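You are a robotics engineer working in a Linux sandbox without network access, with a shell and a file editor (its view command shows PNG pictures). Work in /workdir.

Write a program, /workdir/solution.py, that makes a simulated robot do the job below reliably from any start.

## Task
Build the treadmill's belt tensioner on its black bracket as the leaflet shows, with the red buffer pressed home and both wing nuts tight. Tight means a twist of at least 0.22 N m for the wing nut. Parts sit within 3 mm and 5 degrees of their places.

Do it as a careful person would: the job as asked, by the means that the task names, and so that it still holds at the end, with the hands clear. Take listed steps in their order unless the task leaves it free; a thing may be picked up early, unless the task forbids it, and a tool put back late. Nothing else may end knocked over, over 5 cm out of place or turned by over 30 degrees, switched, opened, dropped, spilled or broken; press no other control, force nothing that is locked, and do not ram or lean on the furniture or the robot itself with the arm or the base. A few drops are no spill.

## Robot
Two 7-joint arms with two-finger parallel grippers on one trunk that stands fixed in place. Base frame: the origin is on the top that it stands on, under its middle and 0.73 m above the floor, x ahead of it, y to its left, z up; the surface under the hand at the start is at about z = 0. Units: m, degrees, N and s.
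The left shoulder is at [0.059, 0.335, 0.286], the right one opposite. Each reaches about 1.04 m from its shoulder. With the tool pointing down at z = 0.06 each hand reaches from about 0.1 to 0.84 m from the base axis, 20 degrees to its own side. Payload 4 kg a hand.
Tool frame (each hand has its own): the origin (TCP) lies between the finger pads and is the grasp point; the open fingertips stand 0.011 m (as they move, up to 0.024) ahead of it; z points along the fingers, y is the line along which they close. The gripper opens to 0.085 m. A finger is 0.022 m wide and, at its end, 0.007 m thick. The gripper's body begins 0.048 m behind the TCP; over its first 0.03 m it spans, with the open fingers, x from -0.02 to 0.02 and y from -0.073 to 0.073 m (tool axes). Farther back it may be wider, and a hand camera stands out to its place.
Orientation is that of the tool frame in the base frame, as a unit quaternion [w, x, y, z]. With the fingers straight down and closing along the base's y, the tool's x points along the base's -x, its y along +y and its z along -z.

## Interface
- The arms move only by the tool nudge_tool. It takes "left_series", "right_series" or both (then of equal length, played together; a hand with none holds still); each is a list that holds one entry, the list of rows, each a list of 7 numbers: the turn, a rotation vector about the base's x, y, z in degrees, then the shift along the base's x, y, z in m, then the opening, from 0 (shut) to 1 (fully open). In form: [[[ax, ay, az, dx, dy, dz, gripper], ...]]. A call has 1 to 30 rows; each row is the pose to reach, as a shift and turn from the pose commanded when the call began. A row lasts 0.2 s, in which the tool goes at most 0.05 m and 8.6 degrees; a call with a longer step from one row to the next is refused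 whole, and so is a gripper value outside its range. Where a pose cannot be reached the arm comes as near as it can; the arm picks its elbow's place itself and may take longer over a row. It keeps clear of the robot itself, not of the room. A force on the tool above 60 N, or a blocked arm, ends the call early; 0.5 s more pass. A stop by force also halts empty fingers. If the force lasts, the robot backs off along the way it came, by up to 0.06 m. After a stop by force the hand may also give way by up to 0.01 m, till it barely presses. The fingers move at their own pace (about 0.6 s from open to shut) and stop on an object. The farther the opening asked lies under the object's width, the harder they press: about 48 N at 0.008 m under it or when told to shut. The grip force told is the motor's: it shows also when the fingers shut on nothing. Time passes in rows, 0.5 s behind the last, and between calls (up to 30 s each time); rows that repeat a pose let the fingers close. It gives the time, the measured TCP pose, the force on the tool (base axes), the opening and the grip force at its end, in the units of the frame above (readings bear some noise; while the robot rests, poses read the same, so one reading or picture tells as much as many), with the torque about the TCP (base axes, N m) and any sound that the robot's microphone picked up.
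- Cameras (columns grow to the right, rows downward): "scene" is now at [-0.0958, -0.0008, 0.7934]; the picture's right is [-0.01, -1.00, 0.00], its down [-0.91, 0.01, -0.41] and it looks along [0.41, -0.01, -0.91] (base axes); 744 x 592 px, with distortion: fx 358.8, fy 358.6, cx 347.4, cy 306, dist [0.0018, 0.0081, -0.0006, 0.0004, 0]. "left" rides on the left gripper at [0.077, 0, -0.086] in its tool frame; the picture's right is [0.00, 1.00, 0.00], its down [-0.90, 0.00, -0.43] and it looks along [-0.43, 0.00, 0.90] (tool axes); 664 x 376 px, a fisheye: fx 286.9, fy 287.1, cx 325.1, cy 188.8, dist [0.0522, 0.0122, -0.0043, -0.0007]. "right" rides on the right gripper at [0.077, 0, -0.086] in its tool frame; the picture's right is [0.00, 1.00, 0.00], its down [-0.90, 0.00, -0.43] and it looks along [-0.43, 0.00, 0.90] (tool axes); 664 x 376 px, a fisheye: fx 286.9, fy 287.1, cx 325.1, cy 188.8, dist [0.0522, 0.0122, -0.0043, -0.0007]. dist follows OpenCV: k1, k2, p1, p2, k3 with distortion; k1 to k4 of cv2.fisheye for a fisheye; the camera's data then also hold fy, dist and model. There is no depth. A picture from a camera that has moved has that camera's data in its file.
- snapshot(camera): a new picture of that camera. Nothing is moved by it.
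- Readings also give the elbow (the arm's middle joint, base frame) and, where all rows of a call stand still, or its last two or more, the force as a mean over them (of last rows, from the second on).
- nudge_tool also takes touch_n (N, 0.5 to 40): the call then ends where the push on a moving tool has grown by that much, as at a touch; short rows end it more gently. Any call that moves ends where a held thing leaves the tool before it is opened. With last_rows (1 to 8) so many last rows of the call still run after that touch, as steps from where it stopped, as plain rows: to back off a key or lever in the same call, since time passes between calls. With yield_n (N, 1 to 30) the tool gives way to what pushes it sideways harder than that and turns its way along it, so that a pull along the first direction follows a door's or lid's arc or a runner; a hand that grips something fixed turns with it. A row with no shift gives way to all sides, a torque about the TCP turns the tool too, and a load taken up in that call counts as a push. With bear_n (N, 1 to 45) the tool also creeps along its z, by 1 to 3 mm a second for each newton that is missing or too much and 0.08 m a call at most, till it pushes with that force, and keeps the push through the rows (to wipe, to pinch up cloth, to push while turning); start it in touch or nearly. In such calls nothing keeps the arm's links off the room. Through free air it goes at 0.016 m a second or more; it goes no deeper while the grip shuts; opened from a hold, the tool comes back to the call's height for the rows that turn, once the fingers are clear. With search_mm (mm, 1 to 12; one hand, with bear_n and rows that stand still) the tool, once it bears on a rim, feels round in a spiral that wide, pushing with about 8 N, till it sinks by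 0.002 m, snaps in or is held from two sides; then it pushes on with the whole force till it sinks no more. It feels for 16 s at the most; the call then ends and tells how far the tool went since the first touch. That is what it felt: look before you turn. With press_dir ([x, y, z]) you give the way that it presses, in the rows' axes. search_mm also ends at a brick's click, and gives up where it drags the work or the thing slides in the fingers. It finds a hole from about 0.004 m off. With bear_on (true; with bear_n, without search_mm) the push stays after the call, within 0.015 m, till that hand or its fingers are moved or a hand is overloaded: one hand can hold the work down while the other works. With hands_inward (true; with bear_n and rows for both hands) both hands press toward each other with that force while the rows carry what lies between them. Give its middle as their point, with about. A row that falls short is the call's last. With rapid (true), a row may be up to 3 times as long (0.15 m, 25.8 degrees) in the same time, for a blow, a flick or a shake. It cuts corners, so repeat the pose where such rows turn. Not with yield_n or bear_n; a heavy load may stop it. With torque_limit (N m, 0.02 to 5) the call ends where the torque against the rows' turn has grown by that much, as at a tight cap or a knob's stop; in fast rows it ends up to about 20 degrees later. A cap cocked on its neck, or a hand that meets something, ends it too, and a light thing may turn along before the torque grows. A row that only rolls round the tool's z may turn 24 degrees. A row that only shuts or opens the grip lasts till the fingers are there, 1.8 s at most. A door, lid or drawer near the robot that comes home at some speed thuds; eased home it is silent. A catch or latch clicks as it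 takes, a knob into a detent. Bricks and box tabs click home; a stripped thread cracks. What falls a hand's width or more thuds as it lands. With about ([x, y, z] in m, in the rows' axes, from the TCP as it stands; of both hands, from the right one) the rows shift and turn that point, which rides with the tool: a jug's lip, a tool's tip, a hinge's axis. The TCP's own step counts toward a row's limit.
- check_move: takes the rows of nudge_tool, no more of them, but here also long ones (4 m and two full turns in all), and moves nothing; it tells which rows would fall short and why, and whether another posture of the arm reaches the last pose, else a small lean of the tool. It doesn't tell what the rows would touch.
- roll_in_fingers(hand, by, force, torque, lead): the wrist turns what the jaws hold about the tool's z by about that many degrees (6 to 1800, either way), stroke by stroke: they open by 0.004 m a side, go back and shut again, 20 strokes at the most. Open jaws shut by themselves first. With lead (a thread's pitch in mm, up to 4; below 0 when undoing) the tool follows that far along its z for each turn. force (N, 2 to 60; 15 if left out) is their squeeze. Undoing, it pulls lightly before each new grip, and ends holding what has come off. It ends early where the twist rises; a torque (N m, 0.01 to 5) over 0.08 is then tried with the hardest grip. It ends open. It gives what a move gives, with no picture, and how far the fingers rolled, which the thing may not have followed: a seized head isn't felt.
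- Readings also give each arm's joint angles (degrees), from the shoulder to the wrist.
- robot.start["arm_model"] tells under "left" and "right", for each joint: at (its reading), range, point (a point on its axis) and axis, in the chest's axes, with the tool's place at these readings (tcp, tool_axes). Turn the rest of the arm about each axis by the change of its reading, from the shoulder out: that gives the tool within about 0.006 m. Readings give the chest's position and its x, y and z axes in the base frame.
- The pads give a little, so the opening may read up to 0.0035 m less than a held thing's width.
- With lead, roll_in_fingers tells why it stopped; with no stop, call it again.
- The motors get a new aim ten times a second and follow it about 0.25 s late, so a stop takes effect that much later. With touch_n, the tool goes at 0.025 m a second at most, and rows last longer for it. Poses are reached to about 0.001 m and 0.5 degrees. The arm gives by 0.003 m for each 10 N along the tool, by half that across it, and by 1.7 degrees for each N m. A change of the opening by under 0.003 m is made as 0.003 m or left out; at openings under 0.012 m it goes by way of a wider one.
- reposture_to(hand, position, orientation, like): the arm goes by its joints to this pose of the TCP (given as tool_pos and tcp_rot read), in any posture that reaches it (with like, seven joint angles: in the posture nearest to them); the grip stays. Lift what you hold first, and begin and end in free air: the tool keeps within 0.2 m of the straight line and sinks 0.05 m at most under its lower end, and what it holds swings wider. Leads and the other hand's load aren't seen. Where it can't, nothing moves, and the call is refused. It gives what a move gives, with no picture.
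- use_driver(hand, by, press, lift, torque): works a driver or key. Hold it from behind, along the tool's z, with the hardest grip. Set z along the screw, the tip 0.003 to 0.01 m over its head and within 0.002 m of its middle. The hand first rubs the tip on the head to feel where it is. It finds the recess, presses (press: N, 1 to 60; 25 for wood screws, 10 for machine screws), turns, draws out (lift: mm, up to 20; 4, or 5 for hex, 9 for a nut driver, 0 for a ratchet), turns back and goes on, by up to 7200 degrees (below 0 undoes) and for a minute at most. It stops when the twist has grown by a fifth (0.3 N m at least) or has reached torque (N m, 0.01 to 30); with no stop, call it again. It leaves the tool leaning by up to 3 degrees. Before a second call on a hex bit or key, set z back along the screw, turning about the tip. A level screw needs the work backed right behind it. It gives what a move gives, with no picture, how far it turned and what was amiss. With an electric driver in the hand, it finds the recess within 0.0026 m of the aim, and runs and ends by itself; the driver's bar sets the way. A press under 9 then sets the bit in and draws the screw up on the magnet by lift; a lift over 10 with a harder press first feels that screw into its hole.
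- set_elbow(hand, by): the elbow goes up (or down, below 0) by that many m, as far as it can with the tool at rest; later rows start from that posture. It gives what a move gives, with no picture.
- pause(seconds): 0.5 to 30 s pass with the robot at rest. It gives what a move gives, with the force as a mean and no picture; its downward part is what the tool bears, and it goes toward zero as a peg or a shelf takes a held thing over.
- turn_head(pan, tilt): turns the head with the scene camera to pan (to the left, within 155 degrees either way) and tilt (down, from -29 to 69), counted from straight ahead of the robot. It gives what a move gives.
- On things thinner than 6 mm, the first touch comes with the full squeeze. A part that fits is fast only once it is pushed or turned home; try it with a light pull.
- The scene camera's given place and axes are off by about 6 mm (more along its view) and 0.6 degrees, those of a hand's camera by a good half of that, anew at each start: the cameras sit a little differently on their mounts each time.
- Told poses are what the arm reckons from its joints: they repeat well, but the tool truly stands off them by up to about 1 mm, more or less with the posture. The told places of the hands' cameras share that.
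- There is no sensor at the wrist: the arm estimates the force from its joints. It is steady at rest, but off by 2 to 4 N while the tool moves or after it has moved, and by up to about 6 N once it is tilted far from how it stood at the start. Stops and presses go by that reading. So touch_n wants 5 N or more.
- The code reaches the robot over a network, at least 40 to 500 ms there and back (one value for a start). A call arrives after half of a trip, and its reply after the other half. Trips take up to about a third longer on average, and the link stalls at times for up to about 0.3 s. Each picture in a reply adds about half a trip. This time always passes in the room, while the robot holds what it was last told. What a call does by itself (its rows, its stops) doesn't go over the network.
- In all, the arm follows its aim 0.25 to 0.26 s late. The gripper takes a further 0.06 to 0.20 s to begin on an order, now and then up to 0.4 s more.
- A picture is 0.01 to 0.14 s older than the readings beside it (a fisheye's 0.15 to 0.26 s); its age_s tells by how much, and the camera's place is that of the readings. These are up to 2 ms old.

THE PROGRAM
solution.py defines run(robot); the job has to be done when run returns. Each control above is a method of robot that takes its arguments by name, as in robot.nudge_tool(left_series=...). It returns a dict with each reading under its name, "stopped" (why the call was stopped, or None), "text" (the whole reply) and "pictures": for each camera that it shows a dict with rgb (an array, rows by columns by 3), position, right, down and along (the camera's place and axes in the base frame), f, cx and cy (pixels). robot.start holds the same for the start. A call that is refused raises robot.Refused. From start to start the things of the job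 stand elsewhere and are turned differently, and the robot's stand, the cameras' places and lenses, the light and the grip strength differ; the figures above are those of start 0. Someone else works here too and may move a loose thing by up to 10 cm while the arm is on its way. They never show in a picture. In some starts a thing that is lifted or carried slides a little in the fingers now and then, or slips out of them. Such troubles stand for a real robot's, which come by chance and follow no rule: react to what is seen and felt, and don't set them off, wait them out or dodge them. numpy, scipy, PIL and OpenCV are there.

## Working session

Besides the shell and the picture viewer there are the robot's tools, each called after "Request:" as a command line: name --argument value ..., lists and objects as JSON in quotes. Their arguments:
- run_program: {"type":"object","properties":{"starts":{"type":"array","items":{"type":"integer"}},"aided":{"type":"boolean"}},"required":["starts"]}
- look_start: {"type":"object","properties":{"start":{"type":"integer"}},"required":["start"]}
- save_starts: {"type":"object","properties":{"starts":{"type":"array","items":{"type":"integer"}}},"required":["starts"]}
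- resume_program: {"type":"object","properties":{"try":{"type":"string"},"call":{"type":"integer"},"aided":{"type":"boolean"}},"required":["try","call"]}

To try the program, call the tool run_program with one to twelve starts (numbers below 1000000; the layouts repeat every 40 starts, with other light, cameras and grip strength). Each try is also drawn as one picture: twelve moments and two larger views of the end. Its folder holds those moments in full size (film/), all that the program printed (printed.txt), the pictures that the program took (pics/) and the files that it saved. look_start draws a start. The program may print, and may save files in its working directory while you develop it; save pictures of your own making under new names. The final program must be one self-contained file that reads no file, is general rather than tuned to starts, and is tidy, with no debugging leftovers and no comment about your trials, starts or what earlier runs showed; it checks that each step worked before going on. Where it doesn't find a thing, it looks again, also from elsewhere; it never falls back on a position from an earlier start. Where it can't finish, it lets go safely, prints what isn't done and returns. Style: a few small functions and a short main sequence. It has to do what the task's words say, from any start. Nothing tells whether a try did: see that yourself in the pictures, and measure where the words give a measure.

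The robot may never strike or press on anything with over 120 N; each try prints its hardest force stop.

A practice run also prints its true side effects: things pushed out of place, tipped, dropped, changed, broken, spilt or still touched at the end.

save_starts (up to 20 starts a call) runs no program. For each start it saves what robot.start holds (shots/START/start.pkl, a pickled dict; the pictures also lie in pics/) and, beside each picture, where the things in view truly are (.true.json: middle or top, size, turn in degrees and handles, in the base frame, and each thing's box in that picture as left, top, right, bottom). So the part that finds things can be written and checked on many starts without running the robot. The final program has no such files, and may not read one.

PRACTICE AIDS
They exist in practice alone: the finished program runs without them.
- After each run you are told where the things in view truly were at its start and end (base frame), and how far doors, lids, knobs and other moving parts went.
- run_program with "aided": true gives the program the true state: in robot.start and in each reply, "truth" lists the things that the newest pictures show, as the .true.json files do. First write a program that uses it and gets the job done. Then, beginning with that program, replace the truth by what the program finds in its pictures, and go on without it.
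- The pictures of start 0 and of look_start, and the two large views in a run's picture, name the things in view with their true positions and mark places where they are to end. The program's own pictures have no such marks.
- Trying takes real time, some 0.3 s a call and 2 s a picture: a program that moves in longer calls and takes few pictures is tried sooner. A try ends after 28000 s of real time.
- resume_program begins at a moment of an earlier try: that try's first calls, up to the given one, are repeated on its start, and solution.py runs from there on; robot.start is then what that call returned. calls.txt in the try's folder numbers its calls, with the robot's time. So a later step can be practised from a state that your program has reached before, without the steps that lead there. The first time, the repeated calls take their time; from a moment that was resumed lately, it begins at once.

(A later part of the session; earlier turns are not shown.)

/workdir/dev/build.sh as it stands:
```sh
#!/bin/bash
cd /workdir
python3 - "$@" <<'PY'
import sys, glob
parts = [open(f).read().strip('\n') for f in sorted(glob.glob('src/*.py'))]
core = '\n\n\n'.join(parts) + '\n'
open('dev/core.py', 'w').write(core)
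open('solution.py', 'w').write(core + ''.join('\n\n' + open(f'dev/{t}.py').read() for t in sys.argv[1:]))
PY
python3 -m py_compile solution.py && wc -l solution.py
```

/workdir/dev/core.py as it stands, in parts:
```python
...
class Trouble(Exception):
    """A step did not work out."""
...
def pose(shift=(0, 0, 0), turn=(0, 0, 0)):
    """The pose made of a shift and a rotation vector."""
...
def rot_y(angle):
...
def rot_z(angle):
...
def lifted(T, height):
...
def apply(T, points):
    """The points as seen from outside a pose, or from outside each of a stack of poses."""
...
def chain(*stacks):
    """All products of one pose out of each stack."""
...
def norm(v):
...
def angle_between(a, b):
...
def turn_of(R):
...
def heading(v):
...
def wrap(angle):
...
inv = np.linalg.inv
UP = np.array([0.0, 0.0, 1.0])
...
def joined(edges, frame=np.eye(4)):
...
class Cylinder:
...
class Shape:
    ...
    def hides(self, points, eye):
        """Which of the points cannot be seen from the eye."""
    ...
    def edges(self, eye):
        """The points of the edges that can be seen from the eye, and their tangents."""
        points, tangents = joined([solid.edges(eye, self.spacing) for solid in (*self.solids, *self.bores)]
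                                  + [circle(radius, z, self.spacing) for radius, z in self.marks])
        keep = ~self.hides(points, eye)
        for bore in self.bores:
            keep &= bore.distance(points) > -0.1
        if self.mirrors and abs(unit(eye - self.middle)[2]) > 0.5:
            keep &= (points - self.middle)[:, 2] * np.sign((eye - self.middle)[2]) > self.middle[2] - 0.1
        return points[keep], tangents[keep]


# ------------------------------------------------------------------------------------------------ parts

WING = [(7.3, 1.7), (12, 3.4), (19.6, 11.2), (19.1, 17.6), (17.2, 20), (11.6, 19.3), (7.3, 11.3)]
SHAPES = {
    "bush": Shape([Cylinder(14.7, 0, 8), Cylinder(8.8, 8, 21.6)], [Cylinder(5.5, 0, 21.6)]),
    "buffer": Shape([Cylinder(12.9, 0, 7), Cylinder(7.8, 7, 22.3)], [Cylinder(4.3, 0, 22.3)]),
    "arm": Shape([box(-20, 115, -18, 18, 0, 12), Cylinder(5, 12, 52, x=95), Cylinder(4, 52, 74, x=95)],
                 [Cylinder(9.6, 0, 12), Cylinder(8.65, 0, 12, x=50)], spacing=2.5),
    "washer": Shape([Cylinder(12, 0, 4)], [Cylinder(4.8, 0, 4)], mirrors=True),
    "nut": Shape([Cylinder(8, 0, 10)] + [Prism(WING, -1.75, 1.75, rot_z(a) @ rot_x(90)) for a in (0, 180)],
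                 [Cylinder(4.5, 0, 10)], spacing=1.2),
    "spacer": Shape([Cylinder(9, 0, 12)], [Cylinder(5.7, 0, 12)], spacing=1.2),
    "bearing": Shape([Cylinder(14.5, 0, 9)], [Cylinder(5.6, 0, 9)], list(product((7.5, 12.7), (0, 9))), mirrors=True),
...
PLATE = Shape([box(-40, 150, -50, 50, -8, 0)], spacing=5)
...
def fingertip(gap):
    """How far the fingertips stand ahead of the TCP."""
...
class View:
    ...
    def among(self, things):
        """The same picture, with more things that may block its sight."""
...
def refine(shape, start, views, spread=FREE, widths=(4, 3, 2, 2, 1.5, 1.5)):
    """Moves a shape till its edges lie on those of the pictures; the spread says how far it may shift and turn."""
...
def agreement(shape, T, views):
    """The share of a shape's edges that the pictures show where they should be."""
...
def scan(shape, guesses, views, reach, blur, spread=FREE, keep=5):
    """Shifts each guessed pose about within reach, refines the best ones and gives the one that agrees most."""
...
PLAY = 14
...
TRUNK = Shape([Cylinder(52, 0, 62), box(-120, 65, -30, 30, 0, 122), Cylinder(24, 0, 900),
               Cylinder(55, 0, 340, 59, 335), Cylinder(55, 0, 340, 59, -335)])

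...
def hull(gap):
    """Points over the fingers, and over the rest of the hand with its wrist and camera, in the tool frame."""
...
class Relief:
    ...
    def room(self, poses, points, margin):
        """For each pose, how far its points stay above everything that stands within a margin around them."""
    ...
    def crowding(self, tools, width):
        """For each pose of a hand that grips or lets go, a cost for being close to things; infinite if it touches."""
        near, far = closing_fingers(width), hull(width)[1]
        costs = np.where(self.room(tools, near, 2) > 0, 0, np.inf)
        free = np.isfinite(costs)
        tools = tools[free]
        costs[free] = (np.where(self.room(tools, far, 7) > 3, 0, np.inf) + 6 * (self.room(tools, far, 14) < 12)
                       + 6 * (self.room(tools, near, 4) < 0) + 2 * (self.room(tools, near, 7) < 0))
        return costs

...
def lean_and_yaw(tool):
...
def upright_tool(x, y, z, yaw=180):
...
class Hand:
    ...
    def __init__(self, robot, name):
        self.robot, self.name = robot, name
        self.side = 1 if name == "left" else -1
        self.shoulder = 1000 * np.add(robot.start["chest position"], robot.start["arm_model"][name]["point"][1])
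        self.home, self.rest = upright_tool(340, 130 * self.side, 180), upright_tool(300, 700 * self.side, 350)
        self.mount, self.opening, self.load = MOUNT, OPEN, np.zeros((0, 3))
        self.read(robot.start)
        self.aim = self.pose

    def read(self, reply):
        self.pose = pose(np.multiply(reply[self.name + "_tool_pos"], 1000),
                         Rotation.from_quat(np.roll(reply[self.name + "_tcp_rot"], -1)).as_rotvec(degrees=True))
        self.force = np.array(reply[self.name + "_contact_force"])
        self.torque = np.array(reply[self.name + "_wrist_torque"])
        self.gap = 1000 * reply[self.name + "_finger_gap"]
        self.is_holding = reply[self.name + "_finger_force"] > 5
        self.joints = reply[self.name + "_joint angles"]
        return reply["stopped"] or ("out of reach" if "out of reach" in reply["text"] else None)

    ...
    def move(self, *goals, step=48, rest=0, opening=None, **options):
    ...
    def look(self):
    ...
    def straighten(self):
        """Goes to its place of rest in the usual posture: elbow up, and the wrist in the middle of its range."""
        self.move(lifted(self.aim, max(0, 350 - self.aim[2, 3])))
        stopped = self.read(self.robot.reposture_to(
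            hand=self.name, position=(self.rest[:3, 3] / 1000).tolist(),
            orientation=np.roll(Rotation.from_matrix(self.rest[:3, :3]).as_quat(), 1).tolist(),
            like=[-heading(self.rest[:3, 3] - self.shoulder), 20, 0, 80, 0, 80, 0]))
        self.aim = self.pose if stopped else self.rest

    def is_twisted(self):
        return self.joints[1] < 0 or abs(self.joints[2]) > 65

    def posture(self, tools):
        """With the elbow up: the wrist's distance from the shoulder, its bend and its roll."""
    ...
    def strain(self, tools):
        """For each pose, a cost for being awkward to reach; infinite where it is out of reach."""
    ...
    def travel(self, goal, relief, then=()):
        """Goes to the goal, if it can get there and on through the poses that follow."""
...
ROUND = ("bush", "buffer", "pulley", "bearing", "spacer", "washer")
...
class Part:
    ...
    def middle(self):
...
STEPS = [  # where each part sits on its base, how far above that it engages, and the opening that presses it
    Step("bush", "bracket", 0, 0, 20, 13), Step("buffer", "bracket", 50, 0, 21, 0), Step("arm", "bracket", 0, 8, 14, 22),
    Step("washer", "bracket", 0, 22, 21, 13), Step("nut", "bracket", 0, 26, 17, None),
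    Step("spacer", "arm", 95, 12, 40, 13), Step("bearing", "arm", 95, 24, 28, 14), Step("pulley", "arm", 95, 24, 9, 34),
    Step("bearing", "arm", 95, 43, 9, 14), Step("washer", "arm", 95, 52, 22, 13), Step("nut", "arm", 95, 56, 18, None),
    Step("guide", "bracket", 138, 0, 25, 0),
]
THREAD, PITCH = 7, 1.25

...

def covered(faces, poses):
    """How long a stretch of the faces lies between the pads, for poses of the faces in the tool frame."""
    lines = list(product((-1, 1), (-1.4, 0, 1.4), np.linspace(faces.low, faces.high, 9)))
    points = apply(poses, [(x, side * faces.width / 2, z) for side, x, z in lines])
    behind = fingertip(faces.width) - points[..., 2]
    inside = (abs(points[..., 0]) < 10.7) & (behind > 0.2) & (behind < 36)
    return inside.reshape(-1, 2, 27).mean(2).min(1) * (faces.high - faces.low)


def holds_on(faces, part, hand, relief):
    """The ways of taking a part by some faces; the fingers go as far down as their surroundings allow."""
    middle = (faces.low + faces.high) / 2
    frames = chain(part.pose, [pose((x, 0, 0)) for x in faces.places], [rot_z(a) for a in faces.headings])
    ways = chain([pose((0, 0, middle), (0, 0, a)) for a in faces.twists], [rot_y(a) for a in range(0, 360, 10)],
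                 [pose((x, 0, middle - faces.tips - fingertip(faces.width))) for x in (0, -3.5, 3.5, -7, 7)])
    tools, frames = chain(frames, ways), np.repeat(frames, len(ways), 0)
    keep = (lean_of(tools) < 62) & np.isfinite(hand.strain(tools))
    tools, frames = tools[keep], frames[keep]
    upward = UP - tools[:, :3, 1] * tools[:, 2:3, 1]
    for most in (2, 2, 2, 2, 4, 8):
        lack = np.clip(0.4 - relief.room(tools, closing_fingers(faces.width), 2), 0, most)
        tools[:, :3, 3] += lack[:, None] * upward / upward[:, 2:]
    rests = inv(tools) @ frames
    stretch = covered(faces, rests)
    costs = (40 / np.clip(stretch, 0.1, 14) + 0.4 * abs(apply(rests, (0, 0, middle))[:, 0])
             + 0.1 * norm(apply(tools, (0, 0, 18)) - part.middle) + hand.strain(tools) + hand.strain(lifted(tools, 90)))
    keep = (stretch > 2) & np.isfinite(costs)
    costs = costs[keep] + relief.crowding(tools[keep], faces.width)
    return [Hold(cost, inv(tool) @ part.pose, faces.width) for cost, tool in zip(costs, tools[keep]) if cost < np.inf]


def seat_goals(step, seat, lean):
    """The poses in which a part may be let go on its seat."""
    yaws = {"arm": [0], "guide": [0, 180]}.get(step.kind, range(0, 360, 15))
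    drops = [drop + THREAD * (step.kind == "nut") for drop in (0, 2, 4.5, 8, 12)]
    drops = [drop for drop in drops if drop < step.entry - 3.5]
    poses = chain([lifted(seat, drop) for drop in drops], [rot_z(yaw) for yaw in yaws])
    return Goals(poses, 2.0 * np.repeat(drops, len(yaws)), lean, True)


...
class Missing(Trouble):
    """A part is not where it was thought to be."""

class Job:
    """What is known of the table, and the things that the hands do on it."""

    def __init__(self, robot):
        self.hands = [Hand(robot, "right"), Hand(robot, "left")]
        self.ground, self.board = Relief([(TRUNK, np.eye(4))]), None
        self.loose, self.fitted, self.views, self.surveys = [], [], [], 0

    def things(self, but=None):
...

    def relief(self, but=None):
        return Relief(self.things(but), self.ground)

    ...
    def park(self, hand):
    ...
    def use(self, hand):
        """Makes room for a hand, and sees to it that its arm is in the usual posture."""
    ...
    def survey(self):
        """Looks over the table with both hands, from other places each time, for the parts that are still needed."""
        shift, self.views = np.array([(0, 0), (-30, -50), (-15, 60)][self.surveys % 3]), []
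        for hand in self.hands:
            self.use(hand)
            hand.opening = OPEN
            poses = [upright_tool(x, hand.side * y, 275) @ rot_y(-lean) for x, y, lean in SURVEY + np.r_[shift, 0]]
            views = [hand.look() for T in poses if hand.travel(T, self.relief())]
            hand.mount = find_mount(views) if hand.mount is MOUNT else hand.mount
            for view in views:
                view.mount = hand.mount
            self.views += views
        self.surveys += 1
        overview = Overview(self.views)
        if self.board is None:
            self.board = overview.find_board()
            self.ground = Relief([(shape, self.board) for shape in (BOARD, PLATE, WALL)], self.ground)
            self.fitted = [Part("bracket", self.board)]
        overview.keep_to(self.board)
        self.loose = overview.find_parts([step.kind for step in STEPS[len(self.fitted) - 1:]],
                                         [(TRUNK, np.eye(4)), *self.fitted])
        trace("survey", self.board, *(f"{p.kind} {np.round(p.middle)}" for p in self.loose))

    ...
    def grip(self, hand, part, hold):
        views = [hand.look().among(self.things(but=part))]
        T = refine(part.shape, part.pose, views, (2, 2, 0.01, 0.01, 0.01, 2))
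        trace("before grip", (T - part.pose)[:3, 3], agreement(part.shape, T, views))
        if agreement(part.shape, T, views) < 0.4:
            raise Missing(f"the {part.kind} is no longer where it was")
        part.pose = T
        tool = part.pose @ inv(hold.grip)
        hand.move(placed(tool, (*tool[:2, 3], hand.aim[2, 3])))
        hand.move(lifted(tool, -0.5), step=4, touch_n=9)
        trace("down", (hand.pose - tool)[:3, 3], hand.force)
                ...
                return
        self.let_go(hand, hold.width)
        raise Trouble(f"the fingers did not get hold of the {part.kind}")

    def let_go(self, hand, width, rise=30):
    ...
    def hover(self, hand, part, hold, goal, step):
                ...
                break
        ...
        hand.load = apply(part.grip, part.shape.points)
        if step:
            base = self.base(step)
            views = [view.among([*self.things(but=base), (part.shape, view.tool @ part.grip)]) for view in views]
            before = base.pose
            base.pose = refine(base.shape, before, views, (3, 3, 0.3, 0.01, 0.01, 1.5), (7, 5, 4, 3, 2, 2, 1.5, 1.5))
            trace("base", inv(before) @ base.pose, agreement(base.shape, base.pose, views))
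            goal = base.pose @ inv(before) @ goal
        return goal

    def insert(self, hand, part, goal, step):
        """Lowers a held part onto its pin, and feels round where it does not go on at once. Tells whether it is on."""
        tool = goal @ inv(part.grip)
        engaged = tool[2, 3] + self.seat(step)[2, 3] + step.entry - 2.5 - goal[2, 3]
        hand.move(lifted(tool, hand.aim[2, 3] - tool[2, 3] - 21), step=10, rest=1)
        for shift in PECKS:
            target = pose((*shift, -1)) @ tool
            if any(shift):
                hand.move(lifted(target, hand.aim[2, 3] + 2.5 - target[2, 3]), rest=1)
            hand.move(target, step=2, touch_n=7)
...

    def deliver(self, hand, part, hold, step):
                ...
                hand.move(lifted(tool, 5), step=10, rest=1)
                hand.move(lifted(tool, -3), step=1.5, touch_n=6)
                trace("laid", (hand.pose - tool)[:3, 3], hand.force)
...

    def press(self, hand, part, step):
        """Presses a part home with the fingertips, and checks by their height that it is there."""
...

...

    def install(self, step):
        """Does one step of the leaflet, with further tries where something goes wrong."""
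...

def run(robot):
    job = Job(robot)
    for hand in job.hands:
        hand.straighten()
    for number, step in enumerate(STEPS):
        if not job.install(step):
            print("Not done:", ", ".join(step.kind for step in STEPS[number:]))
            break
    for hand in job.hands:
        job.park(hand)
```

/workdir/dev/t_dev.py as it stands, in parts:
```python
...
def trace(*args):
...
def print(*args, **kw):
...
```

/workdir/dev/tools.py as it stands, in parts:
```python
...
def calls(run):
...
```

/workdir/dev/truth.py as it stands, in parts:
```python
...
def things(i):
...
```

```bash
cd /workdir && cp -r src bak/src_ctx5a && cat > dev/e13.py <<'EOF'
from tools import *
import re
for run in sys.argv[1:]:
    C=calls(run); last=None
    for n,(name,args,r) in enumerate(C):
        if not isinstance(r,dict) or name!='nudge_tool': continue
        for h in ('left','right'):
            if h+'_series' in args:
                o=round(args[h+'_series'][0][-1][6]*85.3,1)
                if o!=last and r[h+'_finger_force']>1: print(run,n,h,'open',o,'gap',round(1000*r[h+'_finger_gap'],1),'F',r[h+'_finger_force'])
                last=o
        m=re.search(r'heard.*',r['text'])
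        if m: print(run,n,m.group(0)[:80], [k for k in r if 'ound' in k or 'hear' in k])
EOF
dev/py e13.py 016_start50 016_start75 | awk '!s[$4 $5]++ || /heard/' | head -40; grep -h -A14 "plan .* 16 lean" runs/016_start50/trace.txt | grep -v check: | cut -c1-150 | tail -32
```

```text
016_start50 43 left open 21.0 gap 29.1 F 38.0
016_start50 72 right open 12.0 gap 13.1 F 5.0
016_start50 128 right open 0.0 gap 0.0 F 31.6
016_start50 131 heard: snap ['heard']
016_start50 144 right open 27.0 gap 35.8 F 32.7
016_start50 503 right open 16.0 gap 23.0 F 37.9
016_start50 543 right open 30.0 gap 30.4 F 8.5
69 145s before grip 0.1,-0.2,0.0 0.78
71 147s down 0.3,-0.1,-1.4 -0.5,0.4,-0.9
72 149s grip 13.10 -0.8,1.0,-0.5 False
74 151s ! buffer: the fingers did not get hold of the buffer
80 161s inspect right buffer <134.2,252.3,9.0 0.0,-0.0,67.2> <134.4,252.4,9.0 0.0,-0.0,35.4> 0.83
82 168s plan right 14.93 16 lean 0.00 then 0.01 <200.0,4.4,16.8 -0.0,-0.0,120.1>
83 168s before grip 0.1,-0.0,0.0 0.75
85 171s down 0.2,-0.2,-0.8 -0.4,0.5,-1.4
86 172s grip 12.80 -0.3,0.9,-0.2 False
88 175s ! buffer: the fingers did not get hold of the buffer
94 185s inspect right buffer <134.5,252.4,9.0 0.0,-0.0,29.7> <134.3,252.2,9.0 0.0,-0.0,89.1> 0.85
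97 194s plan right 13.53 16 lean 0.00 then 0.01 <200.0,4.4,16.8 -0.0,-0.0,165.1>
98 194s before grip 0.0,0.1,0.0 0.74
100 197s down -0.2,-0.3,-1.0 0.1,0.8,-1.1
101 199s grip 13.10 0.5,0.7,0.1 False
103 201s ! buffer: the fingers did not get hold of the buffer
109 211s inspect right buffer <134.4,252.3,9.0 0.0,-0.0,86.3> <134.2,252.1,9.0 0.0,-0.0,83.2> 0.85
111 218s plan right 14.22 16 lean 0.00 then 0.01 <200.0,4.4,16.8 -0.0,-0.0,150.1>
112 218s before grip 0.2,-0.2,0.0 0.79
114 220s down 0.0,-0.4,-1.1 -0.6,0.7,-0.8
115 222s grip 12.80 0.0,0.5,-0.6 True
122 230s held buffer <-0.3,0.8,-0.0 -0.3,-0.1,-0.0> 0.54 <-0.8,2.9,-3.5 -2.6,-1.0,-0.0> 0.59
122 230s base <-1.0,-0.2,-0.1 -0.0,0.0,-0.3> 0.74
124 235s peck 0.0,0.0 0.0,-0.8,1.0 0.3,-1.5,4.2 15.70
129 244s press 9 2.12 -0.1,0.9,-0.3 0.00
130 246s press 25 2.12 0.2,0.0,0.1 0.00
131 249s press 40 0.92 0.0,-0.5,1.6 0.00
133 252s FITTED buffer
138 257s inspect right arm <199.2,255.7,10.6 -3.2,-1.8,-53.9> <197.6,256.3,10.8 -3.7,-1.5,-53.7> 0.75
140 263s plan right 25.55 36 lean 7.54 then 10.00 <199.7,55.4,24.7 0.0,-0.0,-90.2>
141 263s before grip -0.2,-0.4,-0.0 0.78
143 269s down 0.1,0.1,-0.9 -0.3,2.3,-0.6
```

```bash
cd /workdir && cat dev/truth.py | head -20; cat > dev/e14.py <<'EOF'
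from tools import *
from truth import things
import types
out=[]
for i in range(40):
    t=things(i)
    if isinstance(t,dict): t=list(t.values())
    b=[x for x in t if 'bracket' in x['name']][0]
    c=1000*np.array(b['centre']); s=c+(0,55,0)
    out.append((round(np.hypot(s[0]-59,s[1]-335)),i,int(s[0]),int(s[1]),round(np.hypot(s[0]-59,s[1]+335)),round(np.hypot(s[0]-59,s[1]-95+335))))
print(sorted(out))
EOF
dev/py e14.py; cat dev/e4.py; sed -n 1,30p dev/e5.py
```

```text
import json, numpy as np
def things(i):
    out=[]
    for c in ('scene','left','right'):
        for th in json.load(open(f'/workdir/shots/{i}/pics/000_{c}.true.json'))['things']:
            if not any(o['name']==th['name'] and np.allclose(o['centre'],th['centre'],atol=0.002) for o in out): out.append(th)
    return out
from e5 import *
for run in RUNS[int(sys.argv[1])::int(sys.argv[2])]:
    job=setup(run); s=run[9:]; t0=time.time(); fav=job.hands[1]
    for step in STEPS:
        part=min((p for p in job.loose if p.kind==step.kind),key=lambda p:norm(p.middle-job.seat(step)[:3,3]))
        s+=' | '+step.kind[:3]
        for _ in range(4):
            for cost,hand,hold,goal in job.plans(part,step,fav):
                tool=part.pose@inv(hold.grip); hand.opening=hand.gap=min(hold.width+PLAY,OPEN)
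                if next(hand.routes(tool,goal@inv(hold.grip),job.relief(but=part)),None) and next(hand.routes(hand.rest,tool,job.relief()),None): break
            else: s+=' NONE'; break
            fav=hand; seat=norm((goal-job.seat(step))[:2,3])<1
            s+=f" {hand.name[0].upper()}{cost:.0f}"+(f":{lean_of(tool):.0f}>{lean_of(goal@inv(hold.grip)):.0f}" if max(lean_of(tool),lean_of(goal@inv(hold.grip)))>1 else '')+('' if seat else 'b')+(f'^{(goal-job.seat(step))[2,3]:.0f}' if seat and step.kind!='nut' and (goal-job.seat(step))[2,3]>1 else '')
            if not seat and goal[2,2]>.7:
                if goal[2,2]<.99: s+=f't{angle_between(goal[:3,2],UP):.0f}'
                goal=pose((*goal[:2,3],9),swing(goal[:3,2],UP))@placed(goal,(0,0,0))
            part.pose=tidied(part.kind,goal,[]) if part.kind!='guide' else goal
            if seat: break
        part.pose=job.seat(step); job.loose.remove(part); job.fitted.append(part)
    print(s,f'{time.time()-t0:.0f}s',flush=True)
from data import *
def setup(run):
    d=dataset(run)
    class R: start=calls(run)[0][2]
    job=Job(R); job.board=d['board']; job.ground=Relief([(s,job.board) for s in (BOARD,PLATE,WALL)],job.ground); job.fitted=[Part('bracket',job.board)]
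    f=f'/tmp/loose_{run}.pkl'
    if os.path.exists(f): L=pickle.load(open(f,'rb'))
    else:
        L=[]
        for k,c,vs in d['close']:
            if k!='bracket':
                T,q=fit_lying(k,c,vs); L.append((k,tidied(k,T,vs+d['survey'])))
        pickle.dump(L,open(f,'wb'))
    job.loose=[Part(k,T) for k,T in L]
    return job
def upto(job,n):
    for step in STEPS[:n]:
        part=min((p for p in job.loose if p.kind==step.kind),key=lambda p:norm(p.middle-job.seat(step)[:3,3]))
        part.pose=job.seat(step); job.loose.remove(part); job.fitted.append(part)
    step=STEPS[n]
    return step,min((p for p in job.loose if p.kind==step.kind),key=lambda p:norm(p.middle-job.seat(step)[:3,3]))
if __name__=='__main__':
  for a in sys.argv[1:]:
    st,n=a.split(':'); job=setup(f'014_start{st}'); step,part=upto(job,int(n))
    print(a,'board',show(job.board),'part',part.kind,show(part.pose))
    relief=job.relief()
    holds={h:[x for f in FACES[part.kind] for x in holds_on(f,part,h,relief)] for h in job.hands}
    for h in holds: 
        print(h.name,len(holds[h]),[(round(x.cost),x.width,round(lean_of(part.pose@inv(x.grip))),round(lean_of(inv(x.grip)))) for x in sorted(holds[h],key=lambda x:lean_of(inv(x.grip)))[:8]])
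    for goals in job.goal_sets(part,step):Traceback (most recent call last):
  File "/workdir/dev/e14.py", line 8, in <module>
    b=[x for x in t if 'bracket' in x['name']][0]
      ~~~~~~~~~~~~~~~~~~~~~~~~~~~~~~~~~~~~~~~~^^^
IndexError: list index out of range
```

```bash
cd /workdir && sed -i "s/    b=\[x for x in t if 'bracket' in x\['name'\]\]\[0\]/    b=[x for x in t if 'bracket' in x['name']]\n    if not b: print('none',i); continue\n    b=b[0]/" dev/e14.py && dev/py e14.py
```

```text
none 0
none 2
none 4
none 5
none 6
none 7
none 8
none 9
none 10
none 12
none 14
none 15
none 17
none 18
none 22
none 24
none 26
none 27
none 30
none 33
none 34
none 35
none 39
[(193, 23, 250, 305, 668, 577), (270, 36, 200, 105, 462, 373), (299, 11, 250, 105, 480, 394), (299, 19, 250, 105, 480, 394), (299, 21, 250, 105, 480, 394), (299, 32, 250, 105, 480, 394), (339, 13, 250, 55, 434, 351), (339, 38, 250, 55, 434, 351), (359, 20, 200, 5, 368, 283), (381, 1, 250, 5, 390, 311), (381, 16, 250, 5, 390, 311), (381, 28, 250, 5, 390, 311), (381, 29, 250, 5, 390, 311), (405, 31, 200, -45, 322, 241), (425, 3, 250, -45, 347, 273), (425, 25, 250, -45, 347, 273), (471, 37, 250, -95, 307, 240)]
```

```bash
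cd /workdir && cat > dev/e14.py <<'EOF'
from tools import *
from truth import things
out=[]
print(set(x['name'] for i in range(40) for x in things(i)))
for i in range(40):
    b=[x for x in things(i) if 'board' in x['name'] or 'tray' in x['name'] or 'jig' in x['name']]
    if not b: print('none',i); continue
    c=1000*np.array(b[0]['centre']); s=c+(-85,55,0)
    out.append((round(np.hypot(s[0]-59,s[1]-335)),i,int(s[0]),int(s[1])))
print(sorted(out))
EOF
dev/py e14.py
```

```text
{'peg', 'thick washer', 'tensioner leaflet', 'pivot bush', 'swing arm', 'axle spacer', 'belt guide', 'idler pulley', 'stop buffer', 'tensioner parts board', 'wing nut', 'peg tin', 'ball bearing', 'teal t-shirt', 'tensioner bracket'}
none 5
none 6
none 7
none 8
none 12
none 15
none 18
none 22
none 26
none 34
[(193, 23, 250, 305), (270, 24, 200, 105), (270, 36, 200, 105), (299, 0, 250, 105), (299, 2, 250, 105), (299, 11, 250, 105), (299, 17, 250, 105), (299, 19, 250, 105), (299, 21, 250, 105), (299, 32, 250, 105), (299, 33, 250, 105), (299, 35, 250, 105), (313, 10, 200, 55), (339, 13, 250, 55), (339, 38, 250, 55), (359, 20, 200, 5), (359, 30, 200, 5), (381, 1, 250, 5), (381, 16, 250, 5), (381, 27, 250, 5), (381, 28, 250, 5), (381, 29, 250, 5), (405, 9, 200, -45), (405, 31, 200, -45), (425, 3, 250, -45), (425, 14, 250, -45), (425, 25, 250, -45), (471, 4, 250, -95), (471, 37, 250, -95), (471, 39, 250, -95)]
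```

```bash
cd /workdir && python3 - <<'EOF'
import re
def sub(f, a, b, n=1):
    s=open(f).read(); assert s.count(a)>=1, (f,a); open(f,'w').write(s.replace(a,b) if n==0 else s.replace(a,b,n))
open('dev/sub.py','w').write('''def sub(f, a, b):
    f = '/workdir/src/' + f + '.py'
    s = open(f).read(); assert s.count(a) == 1, (f, s.count(a), a); open(f, 'w').write(s.replace(a, b))
def cut(f, a, b, new):
    """Replaces from the start of a up to (not including) b."""
    f = '/workdir/src/' + f + '.py'
    s = open(f).read(); assert s.count(a) == 1, (f, s.count(a), a); i = s.index(a); j = s.index(b, i + 1) if b else len(s)
    open(f, 'w').write(s[:i] + new + s[j:])
''')
EOF
cat > /tmp/p1.py <<'EOF'
import sys; sys.path.insert(0,'/workdir/dev')
from sub import *
sub('b_shapes', '''        return points[keep], tangents[keep]
''', '''        return points[keep], tangents[keep]


class Group:
    """Shapes that move as one, in the frame of the first."""

    def __init__(self, things):
        (first, frame), *_ = things
        self.middle, self.members = first.middle, [(shape, inv(frame) @ T) for shape, T in things]

    def edges(self, eye):
        points, tangents = joined([joined([shape.edges(apply(inv(T), eye))], T) for shape, T in self.members])
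        keep = ~np.any([shape.hides(apply(inv(T), points), apply(inv(T), eye)) for shape, T in self.members], 0)
        return points[keep], tangents[keep]
''')
sub('f_room', '''Cylinder(55, 0, 340, 59, 335), Cylinder(55, 0, 340, 59, -335)])''', '''Cylinder(66, 0, 900, 59, 335), Cylinder(66, 0, 900, 59, -335)])''')
sub('f_room', '''        costs[free] = (np.where(self.room(tools, far, 7) > 3, 0, np.inf) + 6 * (self.room(tools, far, 14) < 12)
''', '''        around = self.room(tools, far, 14)
        costs[free] = (np.where((self.room(tools, far, 7) > 3) & (around > -150), 0, np.inf) + 6 * (around < 12)
''')
sub('g_hand', '''        self.is_holding = reply[self.name + "_finger_force"] > 5
''', '''        self.is_holding = reply[self.name + "_finger_force"] > 2.5
        self.heard = str(reply.get("heard"))
''')
cut('g_hand', '''        stopped = self.read(self.robot.reposture_to(''', '''    def is_twisted''', '''        try:
            stopped = self.read(self.robot.reposture_to(
                hand=self.name, position=(self.rest[:3, 3] / 1000).tolist(),
                orientation=np.roll(Rotation.from_matrix(self.rest[:3, :3]).as_quat(), 1).tolist(),
                like=[-heading(self.rest[:3, 3] - self.shoulder), 20, 0, 80, 0, 80, 0]))
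        except self.robot.Refused as refusal:
            raise Trouble(f"the {self.name} arm cannot get to its place of rest") from refusal
        self.aim = self.pose if stopped else self.rest

''')
cut('i_plan', 'THREAD, PITCH', '\n\ndef covered', '''HUB, PITCH = 10, 1.25

Faces = namedtuple("Faces", "width low high tips headings places", defaults=(range(0, 360, 15), (0,)))
WING_TIPS = Faces(39, 11, 18, 6.5, (90, 270))
FACES = {  # where a part can be held: how wide it is between which heights, and how far down the fingertips go
    "bush": [Faces(18, 8, 22, 9), Faces(30, 0, 8, 1)], "buffer": [Faces(16, 8, 23, 9), Faces(26, 0, 8, 1)],
    "washer": [Faces(25, 0, 4, 0.5)], "spacer": [Faces(18, 0, 12, 1.5)], "bearing": [Faces(30, 0, 9, 5)],
    "pulley": [Faces(55, 0, 28, 0.5)],
    "arm": [Faces(36, 0, 12, 1.5, (0, 180), (-5, 5, 15, 25, 40, 55, 70, 105))],
    "nut": [Faces(16, 0, HUB, 2, (0, 180)), WING_TIPS],
    "guide": [Faces(72, 32, 62, 37, (0, 180)), Faces(72, 0, 30, 5, (0, 180)), Faces(18, 32, 62, 37, (90, 270))],
}
Hold = namedtuple("Hold", "cost grip width")
Goals = namedtuple("Goals", "poses costs lean on_seat")
''')
sub('i_plan', '''    ways = chain([pose((0, 0, middle), (0, 0, a)) for a in faces.twists], [rot_y(a) for a in range(0, 360, 10)],
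''', '''    roll = wrap(2 * heading(frames[0, 2])) / 2 if faces is WING_TIPS and abs(part.pose[2, 2]) < 0.7 else 0
    ways = chain(pose((0, 0, middle), (0, 0, np.clip(roll, -22, 22))), [rot_y(a) for a in range(0, 360, 10)],
''')
sub('i_plan', '''    costs = (40 / np.clip(stretch, 0.1, 14) + 0.4 * abs(apply(rests, (0, 0, middle))[:, 0])
''', '''    costs = (40 / np.clip(stretch, 0.1, 14) + 0.4 * abs(apply(rests, (0, 0, middle))[:, 0]) + 30 * (faces is WING_TIPS)
''')
sub('i_plan', '''drop + THREAD * (step.kind == "nut")''', '''drop + (step.entry - HUB) * (step.kind == "nut")''')

cut('j_job', '''        hand.move(lifted(tool, -0.5), step=4, touch_n=9)''', '''        self.let_go(hand, hold.width)
        raise Trouble(f"the fingers''', '''        hand.move(lifted(tool, -2.2 if hold.width == WING_TIPS.width else -0.5), step=4, touch_n=9)
        trace("down", (hand.pose - tool)[:3, 3], hand.force)
        if hand.pose[2, 3] < tool[2, 3] + 2:
            hand.move(opening=hold.width - (5 if part.kind == "buffer" else 9), rest=2)
            trace("grip", hand.gap, hand.force, hand.is_holding, (hand.pose - tool)[:3, 3])
            part.grip = inv(lifted(tool, (hand.pose - tool)[2, 3])) @ part.pose
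            if hand.is_holding and -6 < hand.gap - hold.width < 3 and not hand.move(lifted(hand.aim, 25), step=10):
                hand.load = apply(part.grip, part.shape.points)
                return
''')
cut('j_job', '''        if step:
            base = self.base(step)''', '''    def insert''', '''        if step:
            goal = self.locate(step, [view.among([(part.shape, view.tool @ part.grip)]) for view in views], part) @ goal
        return goal

    def locate(self, step, views, held):
        """Finds just where the base of a step stands now, with the round parts on it. Gives how it has moved."""
        base = self.base(step)
        members = [base] + [part for done, part in zip(STEPS, self.fitted[1:]) if done.base == step.base and done.kind in ROUND]
        group = Group(members + [(PLATE, base.pose)] * (base.kind == "bracket"))
        views = [view.among(part for part in self.things(but=held) if part not in members) for view in views]
        T = refine(group, base.pose, views, (3, 3, 0.3, 0.01, 0.01, 1.5), (7, 5, 4, 3, 2, 2, 1.5, 1.5))
        trace("base", inv(base.pose) @ T, agreement(group, T, views))
        moved = T @ inv(base.pose)
        for part in members:
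            part.pose = moved @ part.pose
        return moved

''')
sub('j_job', '''                hand.move(lifted(tool, -3), step=1.5, touch_n=6)''', '''                hand.move(lifted(tool, 0.5), step=1.5, touch_n=6)''')
cut('j_job', '''    def press(''', '''    def install''', '''    def approach(self, options, part):
        """Brings a hand with nothing in it to the first of some (hand, poses) that it can go through."""
        relief = self.relief(but=part)
        for hand, (first, *then) in options:
            self.use(hand)
            if norm(turn_of(first @ inv(hand.aim))) < 25 and norm((first - hand.aim)[:2, 3]) < 25:
                if not hand.move(first, step=10, rest=1):
                    return hand, then
            elif hand.travel(first, relief, then):
                return hand, then
        raise Trouble(f"the {part.kind} cannot be reached on its seat")

    def press(self, last, part, step):
        """Presses a part home with the fingertips, and checks by their height that it is there."""
        seat, relief = self.seat(step), self.relief(but=part)
        top = 12 if part.kind == "arm" else 2 * part.shape.middle[2]
        above = max(part.pose[2, 3] - seat[2, 3], 0) + 12
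        tools = chain(pose(seat[:3, 3]), [upright_tool(0, 0, top + fingertip(step.straddle), yaw) for yaw in
                                          lean_and_yaw(last.aim)[1] + np.arange(0, 360, 15)])
        costs = 100 * (relief.room(tools, hull(step.straddle)[1], 7) < 3)
        costs = {hand: costs + hand.strain(tools) + (angle_between(tools[:, :3, 0], last.aim[:3, 0]) / 2 if hand is last else 60)
                 for hand in self.hands}
        options = sorted(((costs[hand][k], hand, tools[k]) for hand in self.hands for k in np.argsort(costs[hand])[:3]),
                         key=lambda option: option[0])
        hand, (tool,) = self.approach([(hand, (lifted(T, above), T)) for cost, hand, T in options if cost < np.inf], part)
        hand.move(opening=step.straddle, rest=1)
        for force in (9, 25, 40, 52):
            if force > 40:
                hand.move(lifted(hand.aim, -force / 3.3), step=1.5)
                hand.move(lifted(hand.aim, force / 3.3 - 2), step=3, rest=1)
            else:
                hand.move(lifted(tool, -2 - force / 2), step=1.5, touch_n=force)
            high = hand.pose[2, 3] - tool[2, 3]
            trace("press", force, high, hand.force, hand.gap, hand.heard)
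            if high < 1.2 and (force >= 40 or step.kind not in ("buffer", "arm")):
                break
        hand.move(lifted(tool, max(high, 0) + 10), step=5)
        hand.move(opening=step.straddle + PLAY, rest=1)
        part.pose = lifted(seat, max(high, 0))
        if high < -2.5:
            raise Missing(f"the {part.kind} is not on its pin")
        if high > 1.5:
            raise Trouble(f"the {part.kind} does not go home")
        part.pose = seat

    def stroke_starts(self, last, nut, seat):
        """For each hand, the pose from which it can best turn a wing nut by half a turn, and the poses on the way."""
        relief, options = self.relief(but=nut), []
        for hand, off in product(self.hands, (0, -22, 22, -44, 44)):
            start = upright_tool(*seat[:3, 3] + (2 + fingertip(16)) * UP, heading(seat[:3, 3] - hand.shoulder) + 270 + off)
            tools = chain(start, [rot_z(angle) for angle in range(0, 181, 30)])
            cost = hand.strain(tools).mean() + 20 * (hand is not last) + 100 * (relief.room(tools, hull(48)[1], 14).min() < 0)
            options.append((cost, hand, (lifted(tools[3], 30), *tools[::3])))
        return [(hand, poses) for cost, hand, poses in sorted(options, key=lambda option: option[0]) if cost < np.inf]

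    def tighten(self, last, nut, step):
        """Screws a wing nut down till it is tight, and looks that it has come down to its seat."""
        seat, is_tight = self.seat(step), False
        hand, (start, *_) = self.approach(self.stroke_starts(last, nut, seat), nut)
        for _ in range(4):
            hand.move(lifted(start @ rot_z(90), 30), opening=48, rest=2)
            guesses = [lifted(seat, 5) @ rot_z(yaw) for yaw in range(0, 180, 10)]
            T, quality = scan(nut.shape, guesses, [hand.look().among(self.things(but=nut))], (1, 1, 7), 1, (0.6, 0.6, 3, 0.5, 0.5, 20))
            height = T[2, 3] - seat[2, 3]
            trace("nut", inv(seat) @ T, quality)
            if quality < 0.45:
                raise Missing("the wing nut is not on its thread")
            nut.pose = T
            if is_tight and height < 2.5:
                return
            is_tight = screw(hand, start, (lean_and_yaw(start)[1] - heading(T[:3, 0]) + 20) % 180 - 20, max(height, 0))
        raise Trouble("the wing nut does not get tight")

''')
sub('j_job', '''class Job:''', '''def screw(hand, start, angle, height):
    """Turns a wing nut by its hub, half a turn at a stroke. Tells whether it has withstood the twist twice running."""
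    def at(angle, height):
        return lifted(start @ rot_z(angle), max(height, -0.5))

    hand.move(at(angle, 30))
    hand.move(at(angle, height), step=4, touch_n=9)
    stops = 0
    for _ in range(22):
        hand.move(opening=0, rest=2)
        if abs(hand.gap - 16) > 3:
            break
        goals = [at(a, height - 0.7 - (a - angle) / 360 * PITCH) for a in np.linspace(angle, 180, 3)[1:]]
        stopped = hand.move(*goals, torque_limit=0.42)
        turned_by = (lean_and_yaw(start)[1] - lean_and_yaw(hand.aim)[1] - angle + 90) % 360 - 90
        trace("stroke", angle, turned_by, hand.gap, hand.force, hand.torque, (hand.pose - start)[:3, 3], height, str(stopped)[:60])
        stops = 0 if not stopped else stops + 1 if turned_by < 30 else 1
        angle, height = angle + turned_by, height - turned_by / 360 * PITCH
        hand.move(opening=48, rest=2)
        trace("opened", hand.force, hand.torque)
        if stops == 2:
            break
        if angle > 160:
            angle -= 180
            hand.move(at(angle + 90, height), at(angle, height))
    hand.move(opening=48, rest=1)
    hand.move(at(angle, 30), step=10)
    return stops == 2


class Job:''')
sub('j_job', '''    for hand in job.hands:
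        hand.straighten()
    for number, step in enumerate(STEPS):
        if not job.install(step):
            print("Not done:", ", ".join(step.kind for step in STEPS[number:]))
            break
    for hand in job.hands:
        job.park(hand)
''', '''    try:
        for hand in job.hands:
            hand.straighten()
        all(job.install(step) for step in STEPS)
        for hand in job.hands:
            job.park(hand)
    except Trouble as trouble:
        print(trouble)
    if job.steps_left():
        print("Not done:", ", ".join(step.kind for step in job.steps_left()))
''')
sub('j_job', '''    def relief(self, but=None):''', '''    def steps_left(self):
        return STEPS[len(self.fitted[1:]):]

    def relief(self, but=None):''')
sub('j_job', '''[step.kind for step in STEPS[len(self.fitted) - 1:]],
                                         [(TRUNK''', '''[step.kind for step in self.steps_left()], [(TRUNK''')
EOF
python3 /tmp/p1.py && dev/build.sh t_log t_dev && cat > dev/e15.py <<'EOF'
from tools import *
C=calls('016_start50'); print([j['range'] for j in C[0][2]['arm_model']['right']['joints']] if 'joints' in C[0][2]['arm_model']['right'] else C[0][2]['arm_model']['right']['range']); print(repr(C[131][2]['heard']), repr(C[130][2].get('heard')))
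EOF
dev/py e15.py; export OMP_NUM_THREADS=1; (dev/py e4.py 0 2 > /tmp/a.txt 2>&1 & dev/py e4.py 1 2 > /tmp/b.txt 2>&1; wait); cat /tmp/a.txt /tmp/b.txt
```

```text
1429 solution.py
[[-175.0, 175.0], [-126.0, 126.0], [-175.0, 175.0], [2.0, 145.0], [-175.0, 175.0], [-117.0, 117.0], [-175.0, 175.0]]
'snap' None
42 | bus L12 | buf R58:17>30b R5 | arm L36 | was L15 | nut L23 | spa L13 | bea L13 | pul L12 | bea L22^4 | was L15 | nut L100:30>33bt27 L27 | gui L82:40>50b L9 13s
50 | bus L16 | buf R27:10>10 | arm R37:8>10 | was R15 | nut R110:25>43bt27 R23 | spa R25 | bea L21 | pul L12 | bea L23^4 | was L15 | nut L104:30>33bt27 L25 | gui R49:20>20b R11 12s
54 | bus R51:8>30b R12 | buf R6 | arm R13 | was R15 | nut R104:38>23bt27 R25 | spa R82b R72:20>43bt27 R15 | bea L28:10>10 | pul L14:10>10 | bea R31^4 | was R16 | nut R111:21>43bt27 R26 | gui L91:40>50b L9 19s
63 | bus L24:10>10 | buf L18:10>10 | arm L40:16>20b R26:10>10 | was L37:10>10 | nut L106:30>33bt27 L35:10>10 | spa R62:10>30b R12 | bea R13 | pul R20:10>10 | bea R22^4 | was R15 | nut R110:30>33bt27 L37 | gui L19:10>10 11s
70 | bus R56:29>10^2 | buf R5 | arm R17:5>0 | was R15 | nut R108:36>33bt27 R22 | spa L24 | bea L16 | pul L12 | bea R32^4 | was R15 | nut R99:30>33bt27 R26 | gui R23:10>10 10s
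77 | bus R39:24>10 | buf R10 | arm L77:10>10 | was L15 | nut L126b L104:30>33bt27 L22 | spa L75:30>33bt27 L12 | bea R57:20>20b R21 | pul L22 | bea R35^4 | was R21 | nut R105:30>33bt27 R30 | gui R22:10>10b L14 16s
47 | bus L15 | buf R13 | arm R21 | was R15 | nut R106:30>33bt27 R23 | spa R20:10>10 | bea L23 | pul L13 | bea R30^4 | was R15 | nut R106:30>33bt27 R25 | gui R90:38>60b R11 13s
51 | bus R28:19>0 | buf R19:10>10 | arm R19:10>10 | was R17 | nut R109:30>33bt27 R26 | spa R14 | bea L21 | pul L15:10>0 | bea L22^4 | was L15 | nut L110:27>43bt27 L25 | gui L9 11s
60 | bus L15:10>10 | buf R13 | arm R36:24>0 | was R15 | nut R105:22>43bt27 R23 | spa L21 | bea L17 | pul L12 | bea L33^4 | was L15 | nut L102:30>33bt27 L26 | gui R63:30>30b L13 13s
69 | bus R28:10>10 | buf L57:32>10 | arm R33:15>0 | was R15 | nut R101:30>33bt27 R23 | spa R15 | bea L23 | pul L18:12>0 | bea R30^4 | was R15 | nut R131:0>63bt27 R24 | gui R20 9s
75 | bus R17 | buf R5 | arm L35 | was L15 | nut L133:10>10b L100:30>33bt27 L23 | spa L14:5>0 | bea L13 | pul L12 | bea L24^4 | was L15 | nut R126:10>53bt27 R26 | gui R6 11s
79 | bus R23:10>10 | buf R9 | arm R15:7>0 | was R15 | nut L121:30>33bt27 L23 | spa L20 | bea L30:10>10 | pul L18:10>10 | bea R35^4 | was R20 | nut R104:30>33bt27 R31 | gui R54:30>30b L16 11s
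```

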